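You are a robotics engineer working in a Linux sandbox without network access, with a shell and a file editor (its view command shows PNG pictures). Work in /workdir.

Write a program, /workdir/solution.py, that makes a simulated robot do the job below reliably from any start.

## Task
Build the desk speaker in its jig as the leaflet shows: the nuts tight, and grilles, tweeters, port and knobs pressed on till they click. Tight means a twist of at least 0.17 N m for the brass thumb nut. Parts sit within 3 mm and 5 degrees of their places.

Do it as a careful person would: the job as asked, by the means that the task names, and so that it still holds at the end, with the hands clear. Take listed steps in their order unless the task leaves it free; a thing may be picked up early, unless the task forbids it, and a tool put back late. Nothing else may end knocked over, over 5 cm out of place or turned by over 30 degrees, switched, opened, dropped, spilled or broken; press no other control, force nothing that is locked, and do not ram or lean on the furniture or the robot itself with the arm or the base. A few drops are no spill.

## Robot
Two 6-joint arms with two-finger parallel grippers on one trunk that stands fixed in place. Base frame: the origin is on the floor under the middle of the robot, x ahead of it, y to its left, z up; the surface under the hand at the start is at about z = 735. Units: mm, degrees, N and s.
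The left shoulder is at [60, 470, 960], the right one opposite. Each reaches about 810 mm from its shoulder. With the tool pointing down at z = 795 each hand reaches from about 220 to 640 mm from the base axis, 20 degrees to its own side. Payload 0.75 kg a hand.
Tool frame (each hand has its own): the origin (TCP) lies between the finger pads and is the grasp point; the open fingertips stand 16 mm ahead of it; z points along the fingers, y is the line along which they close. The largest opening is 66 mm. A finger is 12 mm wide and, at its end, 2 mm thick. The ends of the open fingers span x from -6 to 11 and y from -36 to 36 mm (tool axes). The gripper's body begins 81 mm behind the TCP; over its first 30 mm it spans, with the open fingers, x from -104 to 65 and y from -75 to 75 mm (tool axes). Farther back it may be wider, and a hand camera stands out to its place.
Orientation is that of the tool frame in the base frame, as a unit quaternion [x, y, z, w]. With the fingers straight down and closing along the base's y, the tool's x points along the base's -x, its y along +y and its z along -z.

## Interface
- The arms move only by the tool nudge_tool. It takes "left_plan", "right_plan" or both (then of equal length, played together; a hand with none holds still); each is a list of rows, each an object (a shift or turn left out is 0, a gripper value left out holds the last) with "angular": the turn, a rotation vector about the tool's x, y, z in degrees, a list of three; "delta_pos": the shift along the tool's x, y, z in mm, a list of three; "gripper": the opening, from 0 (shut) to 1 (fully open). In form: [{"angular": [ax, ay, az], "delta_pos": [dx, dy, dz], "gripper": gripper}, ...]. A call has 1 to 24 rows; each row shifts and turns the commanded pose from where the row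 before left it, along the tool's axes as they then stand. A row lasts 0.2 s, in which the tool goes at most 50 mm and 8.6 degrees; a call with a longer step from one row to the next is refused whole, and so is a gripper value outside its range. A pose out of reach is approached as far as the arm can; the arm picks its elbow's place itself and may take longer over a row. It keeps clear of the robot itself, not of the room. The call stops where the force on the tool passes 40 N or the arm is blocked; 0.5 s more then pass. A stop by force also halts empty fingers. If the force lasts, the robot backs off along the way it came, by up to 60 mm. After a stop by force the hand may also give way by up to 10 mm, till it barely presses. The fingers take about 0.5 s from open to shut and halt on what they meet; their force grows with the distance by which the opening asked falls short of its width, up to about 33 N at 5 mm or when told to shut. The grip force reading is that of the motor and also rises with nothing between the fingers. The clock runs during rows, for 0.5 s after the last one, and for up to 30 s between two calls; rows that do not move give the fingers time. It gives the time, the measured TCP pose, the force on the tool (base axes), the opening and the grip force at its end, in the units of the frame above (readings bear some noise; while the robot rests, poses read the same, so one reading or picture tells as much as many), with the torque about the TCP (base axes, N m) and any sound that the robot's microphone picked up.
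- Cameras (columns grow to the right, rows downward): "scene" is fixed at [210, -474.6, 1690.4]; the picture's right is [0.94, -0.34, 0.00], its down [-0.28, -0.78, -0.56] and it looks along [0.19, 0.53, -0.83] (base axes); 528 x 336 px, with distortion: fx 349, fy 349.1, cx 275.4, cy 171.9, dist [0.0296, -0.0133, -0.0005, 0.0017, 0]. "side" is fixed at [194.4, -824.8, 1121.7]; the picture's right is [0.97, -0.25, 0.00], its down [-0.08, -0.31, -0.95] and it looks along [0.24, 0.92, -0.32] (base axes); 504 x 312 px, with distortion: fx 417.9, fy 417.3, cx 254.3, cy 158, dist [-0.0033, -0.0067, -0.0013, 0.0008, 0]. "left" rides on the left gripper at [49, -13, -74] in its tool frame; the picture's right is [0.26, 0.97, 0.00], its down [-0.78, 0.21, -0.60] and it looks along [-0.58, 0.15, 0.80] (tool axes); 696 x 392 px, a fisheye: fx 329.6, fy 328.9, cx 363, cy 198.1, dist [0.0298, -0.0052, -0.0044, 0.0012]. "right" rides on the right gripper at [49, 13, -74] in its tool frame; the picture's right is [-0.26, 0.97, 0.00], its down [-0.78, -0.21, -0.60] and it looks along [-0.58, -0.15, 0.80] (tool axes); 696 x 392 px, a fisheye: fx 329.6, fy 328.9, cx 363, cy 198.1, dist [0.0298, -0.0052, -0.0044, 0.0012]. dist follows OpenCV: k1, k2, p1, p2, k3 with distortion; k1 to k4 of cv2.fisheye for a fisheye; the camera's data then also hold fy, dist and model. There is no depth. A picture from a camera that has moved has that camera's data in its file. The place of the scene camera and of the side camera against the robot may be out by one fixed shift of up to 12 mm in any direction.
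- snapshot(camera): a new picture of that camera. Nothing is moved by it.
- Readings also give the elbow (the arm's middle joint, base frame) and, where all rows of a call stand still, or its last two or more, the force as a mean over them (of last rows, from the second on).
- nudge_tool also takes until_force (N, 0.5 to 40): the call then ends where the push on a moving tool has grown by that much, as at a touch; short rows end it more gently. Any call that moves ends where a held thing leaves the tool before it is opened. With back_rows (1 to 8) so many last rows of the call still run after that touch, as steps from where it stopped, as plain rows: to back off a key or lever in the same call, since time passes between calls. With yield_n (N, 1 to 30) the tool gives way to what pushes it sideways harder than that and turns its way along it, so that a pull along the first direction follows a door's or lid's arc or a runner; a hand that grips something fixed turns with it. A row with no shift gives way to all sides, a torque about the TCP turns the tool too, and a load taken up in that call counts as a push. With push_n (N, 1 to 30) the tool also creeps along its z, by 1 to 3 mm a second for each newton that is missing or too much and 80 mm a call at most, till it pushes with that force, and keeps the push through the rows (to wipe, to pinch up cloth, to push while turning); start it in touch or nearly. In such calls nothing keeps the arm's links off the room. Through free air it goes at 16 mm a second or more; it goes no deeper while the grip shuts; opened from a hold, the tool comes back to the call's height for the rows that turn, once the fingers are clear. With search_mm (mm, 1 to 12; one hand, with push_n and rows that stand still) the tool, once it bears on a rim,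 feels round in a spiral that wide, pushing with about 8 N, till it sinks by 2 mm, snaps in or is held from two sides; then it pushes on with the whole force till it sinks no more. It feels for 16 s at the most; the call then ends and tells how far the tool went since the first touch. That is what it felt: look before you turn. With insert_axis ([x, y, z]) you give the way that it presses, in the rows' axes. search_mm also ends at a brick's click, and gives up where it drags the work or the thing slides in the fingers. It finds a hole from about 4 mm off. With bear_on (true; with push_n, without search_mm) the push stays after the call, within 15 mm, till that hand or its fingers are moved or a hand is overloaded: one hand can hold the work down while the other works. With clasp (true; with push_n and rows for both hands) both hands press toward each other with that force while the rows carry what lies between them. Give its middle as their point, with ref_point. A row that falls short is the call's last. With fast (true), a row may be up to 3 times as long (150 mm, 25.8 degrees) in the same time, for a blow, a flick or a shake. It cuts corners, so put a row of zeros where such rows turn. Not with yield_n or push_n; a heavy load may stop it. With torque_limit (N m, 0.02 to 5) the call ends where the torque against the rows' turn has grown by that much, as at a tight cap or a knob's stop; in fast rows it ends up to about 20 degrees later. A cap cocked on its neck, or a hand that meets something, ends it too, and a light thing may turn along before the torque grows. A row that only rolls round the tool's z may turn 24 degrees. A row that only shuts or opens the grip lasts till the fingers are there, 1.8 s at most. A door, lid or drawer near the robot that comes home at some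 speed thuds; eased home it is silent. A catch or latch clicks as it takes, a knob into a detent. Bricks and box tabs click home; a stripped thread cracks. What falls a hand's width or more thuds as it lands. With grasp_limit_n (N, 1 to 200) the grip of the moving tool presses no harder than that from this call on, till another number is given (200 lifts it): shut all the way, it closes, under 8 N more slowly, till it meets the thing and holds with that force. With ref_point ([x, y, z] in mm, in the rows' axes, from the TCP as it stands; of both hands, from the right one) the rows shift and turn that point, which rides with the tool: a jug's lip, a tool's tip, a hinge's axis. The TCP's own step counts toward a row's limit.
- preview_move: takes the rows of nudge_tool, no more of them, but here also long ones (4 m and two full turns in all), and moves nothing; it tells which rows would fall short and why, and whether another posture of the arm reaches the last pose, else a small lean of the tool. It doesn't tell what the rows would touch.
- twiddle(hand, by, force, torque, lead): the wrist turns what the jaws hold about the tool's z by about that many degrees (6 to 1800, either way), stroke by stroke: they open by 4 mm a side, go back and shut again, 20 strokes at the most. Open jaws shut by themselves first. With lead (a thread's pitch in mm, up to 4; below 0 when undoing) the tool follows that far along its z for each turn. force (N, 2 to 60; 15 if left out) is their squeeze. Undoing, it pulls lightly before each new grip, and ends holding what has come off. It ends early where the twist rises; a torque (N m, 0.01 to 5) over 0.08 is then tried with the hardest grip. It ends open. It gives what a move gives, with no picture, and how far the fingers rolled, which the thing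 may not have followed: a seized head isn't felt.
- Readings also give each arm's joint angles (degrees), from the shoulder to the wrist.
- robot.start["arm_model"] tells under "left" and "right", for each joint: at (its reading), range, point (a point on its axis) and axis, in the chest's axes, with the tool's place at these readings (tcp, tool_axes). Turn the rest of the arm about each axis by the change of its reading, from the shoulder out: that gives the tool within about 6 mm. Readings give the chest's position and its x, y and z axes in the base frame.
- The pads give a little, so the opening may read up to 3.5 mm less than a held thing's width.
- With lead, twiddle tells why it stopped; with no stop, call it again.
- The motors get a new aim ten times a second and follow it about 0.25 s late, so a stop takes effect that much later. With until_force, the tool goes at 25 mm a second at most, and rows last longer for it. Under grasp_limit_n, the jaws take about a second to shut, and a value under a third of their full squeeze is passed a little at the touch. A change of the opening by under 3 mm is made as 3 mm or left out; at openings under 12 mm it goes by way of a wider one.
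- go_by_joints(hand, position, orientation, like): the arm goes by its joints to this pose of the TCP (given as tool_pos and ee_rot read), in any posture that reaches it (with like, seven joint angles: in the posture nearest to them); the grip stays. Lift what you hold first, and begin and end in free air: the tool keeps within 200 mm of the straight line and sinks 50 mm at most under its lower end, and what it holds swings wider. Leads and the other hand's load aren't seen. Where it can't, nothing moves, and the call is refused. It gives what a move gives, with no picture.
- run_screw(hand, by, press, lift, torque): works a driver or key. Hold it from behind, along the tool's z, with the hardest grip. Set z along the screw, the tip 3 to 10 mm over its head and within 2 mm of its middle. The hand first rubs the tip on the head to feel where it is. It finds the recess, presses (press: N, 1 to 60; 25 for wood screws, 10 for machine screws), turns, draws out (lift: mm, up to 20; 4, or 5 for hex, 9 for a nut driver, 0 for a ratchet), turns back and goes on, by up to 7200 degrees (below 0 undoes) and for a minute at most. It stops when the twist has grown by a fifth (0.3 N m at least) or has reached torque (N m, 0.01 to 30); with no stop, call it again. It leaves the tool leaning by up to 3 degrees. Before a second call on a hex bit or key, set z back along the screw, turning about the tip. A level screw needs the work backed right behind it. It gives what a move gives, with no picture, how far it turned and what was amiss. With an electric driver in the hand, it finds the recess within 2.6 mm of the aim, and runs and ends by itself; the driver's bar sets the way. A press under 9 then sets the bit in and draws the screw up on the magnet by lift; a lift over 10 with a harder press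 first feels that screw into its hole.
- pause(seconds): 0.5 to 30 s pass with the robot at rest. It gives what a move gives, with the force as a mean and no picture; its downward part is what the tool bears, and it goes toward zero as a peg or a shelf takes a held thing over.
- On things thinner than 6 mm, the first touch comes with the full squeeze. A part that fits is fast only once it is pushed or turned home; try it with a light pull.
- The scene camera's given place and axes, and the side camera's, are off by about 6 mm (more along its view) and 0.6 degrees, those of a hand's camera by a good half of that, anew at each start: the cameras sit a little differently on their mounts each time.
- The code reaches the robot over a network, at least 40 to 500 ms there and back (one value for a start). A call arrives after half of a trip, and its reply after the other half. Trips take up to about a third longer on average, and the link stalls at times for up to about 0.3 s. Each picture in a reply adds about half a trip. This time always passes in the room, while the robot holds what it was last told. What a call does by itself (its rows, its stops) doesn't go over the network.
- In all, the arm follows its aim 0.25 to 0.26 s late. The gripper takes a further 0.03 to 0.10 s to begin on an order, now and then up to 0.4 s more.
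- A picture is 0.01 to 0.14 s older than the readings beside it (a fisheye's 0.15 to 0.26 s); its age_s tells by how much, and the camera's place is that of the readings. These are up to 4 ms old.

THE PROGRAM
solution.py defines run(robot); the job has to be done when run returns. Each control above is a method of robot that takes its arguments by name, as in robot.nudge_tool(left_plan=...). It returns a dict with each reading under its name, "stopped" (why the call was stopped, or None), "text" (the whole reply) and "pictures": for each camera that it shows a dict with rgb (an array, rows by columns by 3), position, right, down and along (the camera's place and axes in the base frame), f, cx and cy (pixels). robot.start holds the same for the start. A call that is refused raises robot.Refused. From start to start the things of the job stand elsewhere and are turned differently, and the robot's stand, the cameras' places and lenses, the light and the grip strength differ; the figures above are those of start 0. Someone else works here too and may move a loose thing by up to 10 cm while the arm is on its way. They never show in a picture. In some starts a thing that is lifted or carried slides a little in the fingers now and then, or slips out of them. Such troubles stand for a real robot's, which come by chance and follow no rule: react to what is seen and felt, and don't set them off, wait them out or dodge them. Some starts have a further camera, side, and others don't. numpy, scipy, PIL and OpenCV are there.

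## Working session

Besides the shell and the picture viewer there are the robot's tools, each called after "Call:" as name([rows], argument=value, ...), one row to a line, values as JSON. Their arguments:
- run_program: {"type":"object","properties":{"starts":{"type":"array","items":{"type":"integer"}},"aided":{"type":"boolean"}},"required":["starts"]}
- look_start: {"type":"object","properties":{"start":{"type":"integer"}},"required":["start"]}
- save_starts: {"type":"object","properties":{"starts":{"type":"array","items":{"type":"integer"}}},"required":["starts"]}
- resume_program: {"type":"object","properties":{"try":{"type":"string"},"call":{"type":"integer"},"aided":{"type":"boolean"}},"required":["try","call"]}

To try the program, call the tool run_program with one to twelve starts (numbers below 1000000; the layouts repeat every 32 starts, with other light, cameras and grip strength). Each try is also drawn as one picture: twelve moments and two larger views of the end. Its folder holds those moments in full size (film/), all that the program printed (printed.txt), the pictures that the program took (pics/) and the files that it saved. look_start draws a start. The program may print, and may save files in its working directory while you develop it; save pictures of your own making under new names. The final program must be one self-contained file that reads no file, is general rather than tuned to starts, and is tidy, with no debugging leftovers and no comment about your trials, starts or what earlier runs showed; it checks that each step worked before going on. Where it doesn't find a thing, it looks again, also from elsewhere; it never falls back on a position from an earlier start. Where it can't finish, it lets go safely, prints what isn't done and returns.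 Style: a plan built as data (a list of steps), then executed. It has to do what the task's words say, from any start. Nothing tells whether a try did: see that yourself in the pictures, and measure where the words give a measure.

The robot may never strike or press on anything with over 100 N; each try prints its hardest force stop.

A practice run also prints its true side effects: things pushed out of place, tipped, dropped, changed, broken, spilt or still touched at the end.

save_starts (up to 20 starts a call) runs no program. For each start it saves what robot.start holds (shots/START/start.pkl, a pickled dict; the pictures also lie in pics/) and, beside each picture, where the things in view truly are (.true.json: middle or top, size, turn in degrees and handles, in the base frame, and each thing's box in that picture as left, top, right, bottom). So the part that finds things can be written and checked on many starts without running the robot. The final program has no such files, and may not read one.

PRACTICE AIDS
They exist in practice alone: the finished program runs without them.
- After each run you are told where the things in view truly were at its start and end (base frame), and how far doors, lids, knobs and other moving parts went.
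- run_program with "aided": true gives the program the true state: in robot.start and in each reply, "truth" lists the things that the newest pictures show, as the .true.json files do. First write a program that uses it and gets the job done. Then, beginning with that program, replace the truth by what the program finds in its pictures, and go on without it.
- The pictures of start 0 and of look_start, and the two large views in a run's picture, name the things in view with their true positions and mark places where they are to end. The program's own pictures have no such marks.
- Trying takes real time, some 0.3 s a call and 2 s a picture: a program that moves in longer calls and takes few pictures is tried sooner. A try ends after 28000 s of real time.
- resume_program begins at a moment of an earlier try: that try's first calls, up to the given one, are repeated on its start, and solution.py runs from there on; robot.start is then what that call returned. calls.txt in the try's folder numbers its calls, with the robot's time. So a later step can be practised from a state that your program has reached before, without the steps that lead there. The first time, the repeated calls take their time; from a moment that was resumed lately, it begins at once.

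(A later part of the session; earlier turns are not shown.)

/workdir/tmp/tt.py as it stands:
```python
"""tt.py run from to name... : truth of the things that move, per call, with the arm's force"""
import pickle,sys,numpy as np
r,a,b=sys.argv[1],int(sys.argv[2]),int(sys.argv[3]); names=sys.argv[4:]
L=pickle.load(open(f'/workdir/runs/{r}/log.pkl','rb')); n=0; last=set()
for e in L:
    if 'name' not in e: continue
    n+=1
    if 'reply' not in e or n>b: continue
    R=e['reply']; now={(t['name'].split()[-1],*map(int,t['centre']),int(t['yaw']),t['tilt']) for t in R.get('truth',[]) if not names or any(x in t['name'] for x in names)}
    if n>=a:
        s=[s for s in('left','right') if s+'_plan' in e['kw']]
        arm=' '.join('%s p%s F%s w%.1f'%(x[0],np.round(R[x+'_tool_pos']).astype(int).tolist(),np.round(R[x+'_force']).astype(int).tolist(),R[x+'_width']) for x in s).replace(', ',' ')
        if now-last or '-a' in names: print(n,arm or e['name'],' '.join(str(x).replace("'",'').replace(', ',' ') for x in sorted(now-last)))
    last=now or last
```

```bash
cd /workdir; awk '$1>=975' runs/023_start145/trace.txt | grep -E " (LEG|LOST|TROUBLE|look|sight|shut|strays)" | cut -c1-175 | head -60; python3 tmp/tt.py 023_start145 980 1233 tweeter | head -20
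```

```text
978 2018s sight tweeter 0.83 137 0.82 [-2.29 -1.28 2.26 -0.13 0.16 -0.00]
980 2021s sight tweeter 0.62 98 0.57 [-0.56 0.52 1.43 0.01 -0.03 -0.00]
983 2027s shut 30.60 29.60 [-3.86 -1.62 -4.17]
985 2030s LOST tweeter it slipped out of the fingers
990 2042s strays [(0.8, 180, [417.0, -44.0, 737.0]), (0.56, 0, [416.0, -45.0, 736.0]), (0.56, 0, [416.0, -45.0, 736.0]), (0.48, 66, [449.0, 3.0, 735.0])]
990 2042s look for tweeter [368.7 -64.8 735.0] 0.80 (180 [416.6 -43.9 737.0] -0.00)
993 2051s strays [(0.82, 180, [416.0, -44.0, 738.0]), (0.82, 180, [416.0, -44.0, 738.0]), (0.48, 0, [416.0, -44.0, 735.0]), (0.47, 0, [416.0, -44.0, 735.0])]
993 2051s look for tweeter [416.6 -43.9 737.0] 0.82 (180 [416.3 -43.6 738.0] -0.00)
993 2051s LEG tweeter 5.13 tip_down left 44 0 [416.3 -43.6 738.0] -0.00 [336.0 170.3 750.3] -60.00
997 2064s sight toppled tweeter 0.69 121 0.62 [-6.61 -2.20 -0.95 -0.23 -0.18 0.00]
999 2067s sight toppled tweeter 0.65 111 0.56 [1.37 0.11 -0.40 -0.34 0.18 0.00]
1002 2072s shut 31.30 30.30 [0.59 -0.90 0.20]
1012 2093s strays [(0.46, 66, [340.0, 159.0, 736.0]), (0.32, 66, [341.0, 159.0, 734.0]), (0.32, 66, [340.0, 154.0, 735.0]), (0.32, 66, [340.0, 158.0, 734.0])]
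1012 2093s look for tweeter [336.4 168.9 735.0] 0.46 (66 [340.2 159.0 735.8] 116.83)
1015 2101s strays [(0.39, 66, [340.0, 159.0, 735.0]), (0.38, 66, [343.0, 158.0, 735.0]), (0.36, 66, [342.0, 158.0, 735.0]), (0.35, 66, [330.0, 155.0, 735.0])]
1015 2101s look for tweeter [340.2 159.0 735.8] 0.39 (66 [339.7 158.5 735.1] 116.65)
1018 2108s strays [(0.33, 66, [447.0, 82.0, 735.0]), (0.31, 66, [338.0, 160.0, 735.0]), (0.3, 66, [447.0, 92.0, 735.0]), (0.29, 66, [337.0, 175.0, 735.0])]
1018 2108s look for tweeter [406.4 168.9 735.0] 0.33 (66 [447.2 81.9 735.1] -0.04)
1021 2118s strays [(0.47, 66, [334.0, 157.0, 736.0]), (0.46, 66, [334.0, 157.0, 735.0]), (0.45, 66, [334.0, 157.0, 735.0]), (0.45, 66, [330.0, 154.0, 735.0])]
1021 2118s look for tweeter [266.4 168.9 735.0] 0.47 (66 [334.0 156.6 735.6] -63.92)
1024 2125s strays [(0.38, 66, [334.0, 156.0, 735.0]), (0.38, 66, [334.0, 156.0, 736.0]), (0.34, 66, [331.0, 155.0, 735.0]), (0.3, 66, [326.0, 153.0, 735.0])]
1024 2125s look for tweeter [334.0 156.6 735.6] 0.38 (66 [333.8 156.4 735.4] -63.50)
1027 2132s strays [(0.5, 66, [340.0, 159.0, 735.0]), (0.49, 66, [340.0, 158.0, 735.0]), (0.48, 66, [340.0, 158.0, 735.0]), (0.46, 66, [340.0, 160.0, 735.0])]
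1027 2132s look for tweeter [362.0 251.5 734.3] 0.50 (66 [339.9 158.5 734.7] -52.06)
1030 2143s strays [(0.38, 66, [343.0, 162.0, 735.0]), (0.37, 66, [340.0, 159.0, 735.0]), (0.35, 66, [343.0, 162.0, 735.0]), (0.33, 66, [333.0, 155.0, 735.0])]
1030 2143s look for tweeter [339.9 158.5 734.7] 0.38 (66 [342.9 161.8 735.3] -59.89)
1033 2150s strays [(0.32, 66, [444.0, -21.0, 735.0]), (0.31, 66, [443.0, 31.0, 735.0]), (0.28, 66, [443.0, 122.0, 735.0]), (0.28, 66, [443.0, 41.0, 735.0])]
1033 2150s look for tweeter [362.0 31.5 734.3] 0.32 (66 [443.7 -20.8 735.3] 0.31)
1036 2162s strays [(0.38, 66, [618.0, 233.0, 735.0]), (0.32, 66, [620.0, 235.0, 735.0]), (0.32, 66, [616.0, 232.0, 735.0]), (0.32, 66, [616.0, 230.0, 735.0])]
1036 2162s look for tweeter [492.0 251.5 734.3] 0.38 (66 [618.1 233.3 735.0] -9.94)
1039 2173s strays [(0.23, 66, [455.0, -48.0, 735.0]), (0.2, 180, [453.0, -58.0, 735.0]), (0.19, 66, [459.0, -63.0, 735.0]), (0.19, 66, [454.0, -55.0, 735.0])]
1039 2173s look for tweeter [492.0 31.5 734.3] 0.23 (66 [455.3 -48.4 735.1] -30.62)
1042 2184s strays [(0.35, 66, [688.0, 199.0, 735.0]), (0.35, 66, [688.0, 197.0, 735.0]), (0.33, 66, [688.0, 193.0, 735.0]), (0.33, 66, [688.0, 194.0, 735.0])]
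1042 2184s look for tweeter [622.0 251.5 734.3] 0.35 (66 [688.3 198.5 735.1] -2.24)
1045 2195s strays [(0.26, 66, [431.0, 556.0, 735.0]), (0.26, 66, [431.0, 556.0, 735.0]), (0.18, 66, [329.0, 556.0, 735.0]), (0.17, 66, [333.0, 556.0, 735.0])]
1045 2195s look for tweeter [362.0 471.5 734.3] 0.26 (66 [431.1 555.6 735.0] -0.60)
1048 2205s strays [(0.95, 0, [664.0, -161.0, 735.0]), (0.44, 66, [660.0, -143.0, 735.0]), (0.44, 66, [663.0, -161.0, 735.0]), (0.43, 66, [665.0, -163.0, 735.0])]
1048 2205s look for tweeter [622.0 31.5 734.3] 0.95 (0 [663.6 -160.5 735.1] -0.00)
1052 2220s strays [(0.31, 0, [658.0, -160.0, 735.0]), (0.31, 66, [651.0, -165.0, 735.0]), (0.29, 66, [651.0, -164.0, 735.0]), (0.29, 66, [651.0, -165.0, 735.0])]
1052 2220s look for tweeter [663.6 -160.5 735.1] 0.31 (0 [657.7 -159.6 734.8] -0.00)
1056 2230s strays [(0.33, 66, [636.0, 537.0, 735.0]), (0.33, 66, [636.0, 537.0, 735.0]), (0.31, 66, [647.0, 537.0, 735.0]), (0.31, 66, [651.0, 537.0, 735.0])]
1056 2230s look for tweeter [492.0 471.5 734.3] 0.33 (66 [636.0 537.0 734.7] 90.14)
1060 2240s strays [(0.3, 66, [500.0, -120.0, 735.0]), (0.28, 66, [500.0, -120.0, 735.0]), (0.25, 66, [547.0, -119.0, 735.0]), (0.25, 66, [547.0, -119.0, 735.0])]
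1060 2240s look for tweeter [362.0 -188.5 734.3] 0.30 (66 [499.9 -119.8 735.0] 90.10)
1063 2250s strays [(0.26, 66, [541.0, -127.0, 735.0]), (0.25, 66, [507.0, -128.0, 735.0]), (0.25, 66, [541.0, -127.0, 735.0]), (0.24, 66, [540.0, -127.0, 735.0])]
1063 2250s look for tweeter [492.0 -188.5 734.3] 0.26 (66 [540.5 -126.8 735.2] 87.79)
1067 2264s strays [(0.45, 66, [618.0, 342.0, 735.0]), (0.44, 66, [618.0, 343.0, 735.0]), (0.35, 66, [688.0, 447.0, 735.0]), (0.34, 66, [688.0, 447.0, 735.0])]
1067 2264s look for tweeter [622.0 471.5 734.3] 0.45 (66 [617.8 342.5 734.5] -90.35)
1070 2270s strays [(0.35, 66, [619.0, 336.0, 736.0]), (0.35, 66, [619.0, 336.0, 735.0]), (0.27, 180, [613.0, 338.0, 734.0]), (0.26, 180, [613.0, 338.0, 734.0])]
1070 2270s look for tweeter [617.8 342.5 734.5] 0.35 (66 [619.3 336.5 735.5] -1.87)
1074 2282s strays [(0.82, 0, [662.0, -157.0, 735.0]), (0.4, 180, [661.0, -157.0, 734.0]), (0.33, 66, [648.0, -161.0, 735.0]), (0.3, 66, [651.0, -165.0, 735.0])]
1074 2282s look for tweeter [622.0 -188.5 734.3] 0.82 (0 [662.0 -157.3 735.3] -0.00)
1077 2291s strays [(0.94, 0, [662.0, -158.0, 736.0]), (0.32, 180, [658.0, -159.0, 735.0]), (0.3, 66, [648.0, -163.0, 735.0]), (0.27, 66, [652.0, -163.0, 735.0])]
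1077 2291s look for tweeter [662.0 -157.3 735.3] 0.94 (0 [661.7 -157.9 736.1] -0.00)
1077 2291s LEG tweeter 11.33 set_down right 28 0 [661.7 -157.9 736.1] 30.00 [417.0 20.0 735.0] -0.00
1080 2299s sight tweeter 0.75 125 0.72 [0.18 0.49 -0.60 -0.22 0.21 0.00]
1082 2302s sight tweeter 0.68 103 0.60 [0.04 0.12 0.65 -0.18 0.01 0.00]
1084 2305s shut 31.00 29.60 [-1.75 0.03 0.47]
1093 2324s LEG tweeter 2.36 click_in left 16 0 [418.9 21.6 735.0] -15.00 [569.8 109.5 802.5] -29.88
1097 2334s sight tweeter 0.84 138 0.82 [-1.00 -3.49 1.73 -0.12 0.34 -0.00]
1056 snapshot (tweeter 339 157 751 46 95)
1074 snapshot (tweeter 339 157 751 46 95)
1084 r p[657 -158 763] F[-7 -4 1] w31.0 (tweeter 660 -159 748 15 2)
1085 r p[658 -158 788] F[15 8 -6] w31.0 (tweeter 661 -159 772 15 2)
1086 r p[658 -158 875] F[2 0 -5] w31.0 (tweeter 661 -159 860 15 2)
1087 r p[413 18 879] F[-4 -11 0] w31.0 (tweeter 414 18 859 -15 2)
1088 r p[413 16 779] F[-1 -3 2] w31.0 (tweeter 414 15 759 -15 2)
1090 r p[416 17 771] F[-6 -7 3] w31.0 (tweeter 417 16 751 -15 2)
1091 r p[417 18 767] F[-2 -5 4] w31.0 (tweeter 417 17 748 -15 2)
1092 r p[417 20 767] F[0 1 6] w31.0 (tweeter 418 19 748 -15 1)
1093 r p[417 20 840] F[1 2 -5] w38.2 (tweeter 418 19 747 -15 0)
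1101 l p[420 21 766] F[-2 4 2] w31.0 (tweeter 419 18 748 -15 1)
1102 l p[419 22 790] F[0 0 -5] w31.0 (tweeter 418 19 772 -15 1)
1103 l p[418 22 878] F[3 -2 -4] w31.0 (tweeter 417 19 860 -15 1)
1104 l p[571 112 876] F[-13 9 -2] w31.0 (tweeter 570 109 858 -30 1)
1105 l p[569 109 852] F[2 0 2] w31.0 (tweeter 569 107 834 -30 1)
1107 l p[568 110 844] F[-5 4 1] w31.0 (tweeter 568 107 826 -30 1)
1108 l p[570 111 839] F[2 -2 2] w31.0 (tweeter 569 108 821 -30 1)
1109 l p[570 110 834] F[1 -1 3] w31.0 (tweeter 569 108 816 -30 1)
1111 l p[569 110 832] F[8 -6 13] w31.0 (tweeter 569 108 815 -30 1)
```

```bash
cd /workdir/tmp; cat > p2.py <<'EOF'
"""pad corrections, sub-step by sub-step"""
import pickle,numpy as np,sys,re,glob
np.set_printoptions(suppress=True,precision=1,linewidth=220)
def nums(s): return np.array([float(x) for x in re.findall(r'-?\d+\.?\d*',s)])
rows=[]
for d in sorted(sum((glob.glob(f'/workdir/runs/{r}_start*/') for r in sys.argv[1:]),[])):
    L=[e for e in pickle.load(open(d+'log.pkl','rb')) if 'name' in e]
    tr=[l.split() for l in open(d+'trace.txt')]; tr=[w for w in tr if w and w[0].isdigit()]
    cur=None
    for w in tr:
        n=int(w[0])
        if w[2]=='LEG':
            cur=None; leg=w if w[3]=='pad' and w[5]=='bed_down' else None
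        elif w[2]=='seated' and w[3]=='pad' and leg:
            off=nums(' '.join(w[7:]))
            if cur and 'settle' in cur:
                seat=nums(' '.join(leg[9:]))[4:6]; side=leg[6]
                def P(j):
                    c=[np.array(t['centre']+[t['tilt']],float) for t in L[j-1].get('reply',{}).get('truth',[]) if 'pad' in t['name'] and np.linalg.norm(t['centre'][:2]-seat)<20]
                    return c[0] if c else np.full(4,np.nan)
                H=lambda j:np.array(L[j-1]['reply'][side+'_tool_pos'])
                s,k=cur['shut'],cur['settle']
                rows.append(np.r_[cur['off'][:2],(P(s-1)-P(cur['n']))[:2],(P(s)-P(s-1))[:2],(H(s)-H(s-1))[:2],(P(k)-P(s))[:2]-(H(k)-H(s))[:2],P(k)[3],cur['res'][:3],(P(n)-P(k))[:2],off[:2]])
                r=rows[-1]; print(d[-13:-1].replace('_start','-')[-7:],side[0],leg[7],'%+d'%np.sign(seat[1]-np.mean([t['centre'][1] for t in L[n-1]['reply']['truth'] if 'divider' in t['name']] or [0])),'off',r[:2],'down',r[2:4],'shut',r[4:6],'hand',r[6:8],'carry',r[8:10],'tilt',r[10],'res',r[11:14],'rel',r[14:16],'new',r[16:18]) if d.count(sys.argv[-1]+'_') else 0
            cur=dict(n=n,off=off)
        elif cur is not None and w[2]=='shut': cur['shut']=n
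        elif cur is not None and w[2]=='settle' and 'shut' in cur: cur['settle']=n; cur['res']=nums(' '.join(w[3:]))
R=np.array(rows); print(len(R),'\nmean',np.nanmean(R,0),'\nsd  ',np.nanstd(R,0))
EOF
python3 -W ignore p2.py 020 022 023
```

```text
023-134 r 8 -1 off [-1.6 -0.7] down [0. 0.] shut [2. 0.] hand [1.6 0. ] carry [0.3 1.5] tilt 4.0 res [-0.6 -0.2 -1. ] rel [-1.  0.] new [-0.3 -1.5]
023-134 r 8 -1 off [-0.3 -1.5] down [0. 0.] shut [1. 0.] hand [-0.3 -0.9] carry [0.4 0.7] tilt 2.0 res [ 1.   0.7 -1. ] rel [1. 1.] new [3.2 0.6]
023-134 r 8 -1 off [3.2 0.6] down [0. 0.] shut [ 0. -1.] hand [ 0.2 -1.3] carry [0.3 0.1] tilt 3.0 res [0.2 0.2 0.9] rel [0. 0.] new [-1.  -1.3]
023-138 r 8 -1 off [-1.6 -0.1] down [0. 0.] shut [ 0. -1.] hand [-0.3 -0.6] carry [0.3 0.8] tilt 1.0 res [-0.2  0.   0.3] rel [0. 0.] new [ 0.7 -2.1]
023-138 r 8 -1 off [ 0.7 -2.1] down [0. 0.] shut [1. 1.] hand [ 1.5 -1. ] carry [-0.3  0.5] tilt 4.0 res [-0.1  0.1  0. ] rel [0. 0.] new [-1.5 -0.3]
023-138 r 8 -1 off [-1.5 -0.3] down [0. 0.] shut [0. 0.] hand [-0.6  0. ] carry [-0.3  1.1] tilt 4.0 res [-0.2 -0.3 -0.7] rel [0. 0.] new [ 0.9 -0.4]
023-140 l 0 +1 off [-1.5 -0.1] down [0. 0.] shut [0. 0.] hand [-0.6 -0.5] carry [-0.8 -1.6] tilt 3.0 res [-0.3  0.   0.3] rel [ 0. -1.] new [0.1 0.4]
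023-145 r 8 -1 off [-2.5 -1.4] down [0. 0.] shut [0. 2.] hand [ 0.6 -0.4] carry [-0.3 -0.2] tilt 2.0 res [ 0.4 -0.4  1.3] rel [0. 1.] new [-1.  -1.9]
023-145 r 8 -1 off [-1.  -1.9] down [0. 1.] shut [0. 0.] hand [ 0.5 -0.8] carry [0.1 0.3] tilt 1.0 res [ 0.  -0.3 -0.3] rel [1. 0.] new [ 0.8 -1.4]
023-145 r 8 -1 off [ 0.8 -1.4] down [0. 0.] shut [0. 1.] hand [-1.2 -1.3] carry [-0.1  0.3] tilt 1.0 res [-0.3  0.1  0.3] rel [-1. -1.] new [ 0.3 -0.6]
023-149 l 8 +1 off [-0.8  1. ] down [0. 0.] shut [1. 0.] hand [-0.6  0.3] carry [ 0.1 -1.5] tilt 2.0 res [ 0.3 -0.1  0.1] rel [0. 1.] new [1.8 1.2]
023-149 l 8 +1 off [1.8 1.2] down [0. 0.] shut [ 1. -1.] hand [0.7 1.1] carry [ 0.2 -0.4] tilt 1.0 res [ 0.  -0.2  0.2] rel [0. 1.] new [0.2 1.2]
023-150 l 0 +1 off [-0.1  1.5] down [ 0. -1.] shut [ 0. -1.] hand [-1.2  1. ] carry [-0.1  0.7] tilt 0.0 res [-0.   0.3  0.6] rel [ 0. -1.] new [0.5 0.8]
023-154 r 8 -1 off [-1.3 -0.5] down [0. 0.] shut [1. 0.] hand [ 0.7 -0.5] carry [1.1 1.3] tilt 4.0 res [2.5 0.7 0.3] rel [0. 0.] new [2.6 0.3]
023-154 r 8 -1 off [2.6 0.3] down [0. 0.] shut [0. 1.] hand [-0.2  0. ] carry [-0.1  0.6] tilt 4.0 res [-0.   0.1 -1. ] rel [0. 0.] new [-0.6 -0.4]
023-154 l 8 +1 off [-1.5  0.8] down [0. 0.] shut [ 0. -1.] hand [0.4 0.4] carry [-0.3  0.1] tilt 3.0 res [ 0.   0.3 -0. ] rel [ 0. -1.] new [-0.9  0.9]
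023-156 r 8 -1 off [-0.2 -1.9] down [0. 0.] shut [0. 2.] hand [-1.6 -0.3] carry [0.  1.2] tilt 5.0 res [-0.3 -0.1 -1.1] rel [1. 1.] new [0.2 0. ]
023-156 l 0 +1 off [ 2.8 -1.1] down [0. 0.] shut [0. 1.] hand [0.3 0.3] carry [ 0.7 -0.3] tilt 4.0 res [0.2 0.2 0.6] rel [ 0. -1.] new [0.3 0.2]
023-159 l 8 -1 off [-1.9  0.8] down [0. 0.] shut [0. 0.] hand [-0.3  0.6] carry [-1.  -0.1] tilt 1.0 res [-0.4 -0.3 -1.2] rel [0. 0.] new [-0.3 -2.1]
023-159 l 8 -1 off [-0.3 -2.1] down [0. 0.] shut [0. 1.] hand [-0.1  0.1] carry [0.2 0.5] tilt 4.0 res [ 0.4 -0.  -0.8] rel [-1.  0.] new [-0.1 -0.3]
53 
mean [-0.1 -0.1  0.   0.1  0.2  0.1 -0.1 -0.2  0.   0.2  2.7  0.  -0.1 -0.2 -0.   0.1  0.2 -0.1] 
sd   [1.4 1.3 0.1 0.4 0.5 0.9 0.7 0.8 0.4 0.8 1.5 0.6 0.7 0.9 0.7 0.8 1.  1.2]
```

```bash
cd /workdir; for f in runs/02[023]_start*/trace.txt runs/019_start*/trace.txt; do awk -v f=${f:5:12} '$3=="LEG"{on=($4=="pad" && $6=="bed_down" && $8>14); if(on) printf "\n%s %s p%s seat %s %s:", f,$7,$8,$14,$15} on&&$3=="seated"{printf " |SEEN %s %s", $8,$9; s=1} on&&s&&$3=="down"{printf " down%s %s %s",$4,$5,$6} on&&s&&$3=="shut"{printf " w%s",$4} $3=="LEG"{s=0}' $f; done | tr -d '[]'; echo; grep -n -A14 "^class Cushion" src/b_shape.py
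```

```text
020_start66/ right p24 seat 527.3 -2.93: |SEEN 2.64 -0.81 down-0.59 2.51 -3.13 w0.00 |SEEN 6.14 14.5
020_start79/ right p24 seat 477.5 -5.65: |SEEN -0.39 -0.73
020_start81/ right p16 seat 531.1 -51.4: |SEEN -0.46 0.02
020_start88/ left p24 seat 529.7 40.4: |SEEN -1.64 -1.02
022_start77/ left p24 seat 528.2 42.5: |SEEN 0.22 -1.29
022_start83/ right p24 seat 529.8 -4.92: |SEEN -0.18 -1.28
023_start130 right p28 seat 529.1 -1.15:
023_start130 right p28 seat 529.1 -1.15: |SEEN 1.66 -0.05
023_start152 left p24 seat 530.4 43.4: |SEEN 1.58 2.11 down-0.74 -1.07 -2.92 |SEEN 1.63 2.09
138:class Cushion(Shape):
139-    """A box with rounded edges."""
140-
141-    ROUNDING = 2.5
142-
143-    def __init__(self, length, width, height, colour):
144-        super().__init__([box(span(0, length), span(0, width), (0, height), colour)])
145-        inner = np.array([self.low + self.ROUNDING, self.high - self.ROUNDING])
146-        self.core = Shape([box(*inner.T, colour)], 2.0).rigid_edges
147-
148-    def edges(self, eye):
149-        """The outline lies where the sight grazes the rounding, a crease half way round it."""
150-        points, tangents = self.core[:, :3], self.core[:, 3:6]
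151-        corner = np.sign(points - (self.low + self.high) / 2) * (1 - np.abs(tangents))
152-        faces_in_sight = ((eye - points) * corner > self.ROUNDING).sum(1)
```

```bash
cd /workdir/tmp; cat > p3.py <<'EOF'
"""first placement of a pad: truth before release, after; what the program believed"""
import pickle,numpy as np,sys,re,glob
np.set_printoptions(suppress=True,precision=1,linewidth=220)
def nums(s): return np.array([float(x) for x in re.findall(r'-?\d+\.?\d*',s)])
rows=[]
for d in sorted(sum((glob.glob(f'/workdir/runs/{r}_start*/') for r in sys.argv[1:]),[])):
    L=[e for e in pickle.load(open(d+'log.pkl','rb')) if 'name' in e]
    tr=[l.split() for l in open(d+'trace.txt')]; tr=[w for w in tr if w and w[0].isdigit()]
    leg=None
    for w in tr:
        n=int(w[0])
        if w[2]=='LEG': leg=w if w[3]=='pad' and w[5]=='bed_down' else None; k=None
        elif leg and w[2]=='settle': k=n; res=nums(' '.join(w[3:]))
        elif leg and w[2]=='host': hk=n
        elif leg and w[2]=='seated' and k:
            off=nums(' '.join(w[7:])); seat=nums(' '.join(leg[9:]))[4:6]; side=leg[6]
            def P(j):
                c=[np.array(t['centre']+[t['tilt']],float) for t in L[j-1].get('reply',{}).get('truth',[]) if 'pad' in t['name'] and np.linalg.norm(t['centre'][:2]-seat)<20]
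                return c[0] if c else np.full(4,np.nan)
            H=lambda j:np.array(L[j-1]['reply'][side+'_tool_pos'])
            s=np.sign(seat[1]-np.mean([t['centre'][1] for t in L[n-1]['reply']['truth'] if 'divider' in t['name']] or [0]))
            rel=(P(n)-P(k))[:2]
            rows.append(np.r_[s,int(leg[7]),side=='left',res[:3],P(k)[2]-758,P(k)[3],rel,off[:2],off[:2]-rel-res[:2]])
            if int(leg[7])>14: print(d[-10:-1],rows[-1])
            leg=None
R=np.array(rows); print('s pitch left | res xyz | height tilt | release xy | seen xy | belief error xy')
for s in (-1,1):
    for name,m in (('flat',R[:,1]<=14),('slant',R[:,1]>14)):
        Q=R[(R[:,0]==s)&m]
        if len(Q): print(s,name,len(Q),'\n  mean',np.nanmean(Q,0),'\n  sd  ',np.nanstd(Q,0))
EOF
python3 -W ignore p3.py 020 022 023
```

```text
0_start66 [-1.  24.   0.   0.2  0.2  0.  11.   4.   0.   1.   2.6 -0.8  2.4 -2. ]
0_start79 [-1.  24.   0.   1.  -0.9  2.4 16.   4.   0.   0.  -0.4 -0.7 -1.4  0.1]
0_start81 [-1.  16.   0.  -0.2  0.3  0.1 11.   4.   0.   1.  -0.5  0.  -0.2 -1.3]
0_start88 [-1.  24.   1.  -0.5 -0.3 -0.2 13.   5.   0.   0.  -1.6 -1.  -1.1 -0.7]
2_start77 [-1.  24.   1.   0.3  0.4 -0.6 13.   4.   1.  -1.   0.2 -1.3 -1.1 -0.7]
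2_start83 [-1.  24.   0.  -0.2 -0.4  0.9 12.   4.  -1.   0.  -0.2 -1.3  1.  -0.9]
_start130 [-1.  28.   0.   0.5  0.1  0.  12.   4.   0.   1.   1.7 -0.1  1.2 -1.2]
_start152 [-1.  24.   1.  -0.2  0.1 -0.5 11.   4.  -1.   1.   1.6  2.1  2.8  1. ]
s pitch left | res xyz | height tilt | release xy | seen xy | belief error xy
-1 flat 28 
  mean [-1.   5.7  0.1 -0.  -0.  -0.2 12.2  4.4 -0.3  0.4 -0.6 -0.4 -0.3 -0.8] 
  sd   [0.  3.6 0.3 0.3 0.4 0.9 1.2 0.5 0.6 0.6 0.8 0.8 0.8 0.6]
-1 slant 8 
  mean [-1.  23.5  0.4  0.1 -0.1  0.3 12.4  4.1 -0.1  0.4  0.4 -0.4  0.4 -0.7] 
  sd   [0.  3.1 0.5 0.5 0.4 0.9 1.6 0.3 0.6 0.7 1.3 1.1 1.5 0.8]
1 flat 36 
  mean [ 1.   1.1  1.   0.1 -0.  -0.  12.1  4.1 -0.2 -0.6 -0.2  0.2 -0.1  0.8] 
  sd   [0.  2.8 0.  0.4 0.4 0.8 1.1 0.5 0.8 0.6 1.  0.6 0.9 0.6]
```

```bash
cd /workdir; awk '$3=="LEG"{on=($4=="pad" && $8>14)} on' runs/023_start152/trace.txt | grep -v feed | cut -c1-165 | head -24; ls runs/023_start152/ | grep -E "o0(2[0-9][0-9])_" | tr '\n' ' '
```

```text
195 393s LEG pad 18.38 bed_down left 24 0 [593.5 578.7 735.0] -31.01 [530.4 43.4 743.1] -1.34
198 400s sight pad 0.69 60 0.59 [-5.04 4.11 2.77 0.71 0.83 0.09]
200 405s down [0.00 1.02 0.19]
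201 407s shut 39.60 3.30 [-1.51 0.97 0.76]
206 417s held pad 0.81 55 [0.34 -1.26 0.87 -0.06 -1.30 0.02] 0.83 [0.16 -0.98 1.46 -0.02 -1.69 0.16]
206 417s host 0.60 209 [0.44 -1.53 0.06 0.12 0.34 0.47]
206 417s line up [0.29 -0.85 0.31 -0.24 1.39 0.61]
214 432s settle [-0.91 1.88 -2.38 0.42 0.16 0.02]
215 433s settle [0.11 -1.23 -1.04 -0.05 0.18 0.12]
216 435s settle [0.85 -0.32 0.09 0.05 -0.14 0.11]
217 436s settle [0.28 0.31 0.07 0.22 -0.05 -0.05]
218 436s host 0.44 57 [-0.90 -0.51 0.99 -0.46 -1.38 0.01]
219 438s settle [-0.20 0.15 -0.46 0.05 -0.06 -0.09]
224 445s host 0.65 339 [-1.48 -1.06 0.06 0.15 -0.00 0.02]
224 445s seated pad 0.98 40 0.89 [1.58 2.11 0.15 -0.11 0.01 0.38]
227 452s down [-0.74 -1.07 -2.92]
232 458s host 0.61 296 [-1.18 -0.76 -0.15 0.09 0.06 0.04]
232 458s seated pad 0.98 41 0.90 [1.63 2.09 0.16 -0.06 0.00 0.43]
o0206_held.jpg o0206_host.jpg o0218_host.jpg o0224_host.jpg o0224_seated.jpg o0232_host.jpg o0232_seated.jpg o0237_sight.jpg o0245_held.jpg o0245_host.jpg o0257_host.jpg o0262_host.jpg o0262_seated.jpg o0267_sight.jpg o0275_held.jpg o0275_host.jpg o0277_held.jpg o0277_host.jpg o0286_seated.jpg o0289_sight.jpg o0291_sight.jpg 
```

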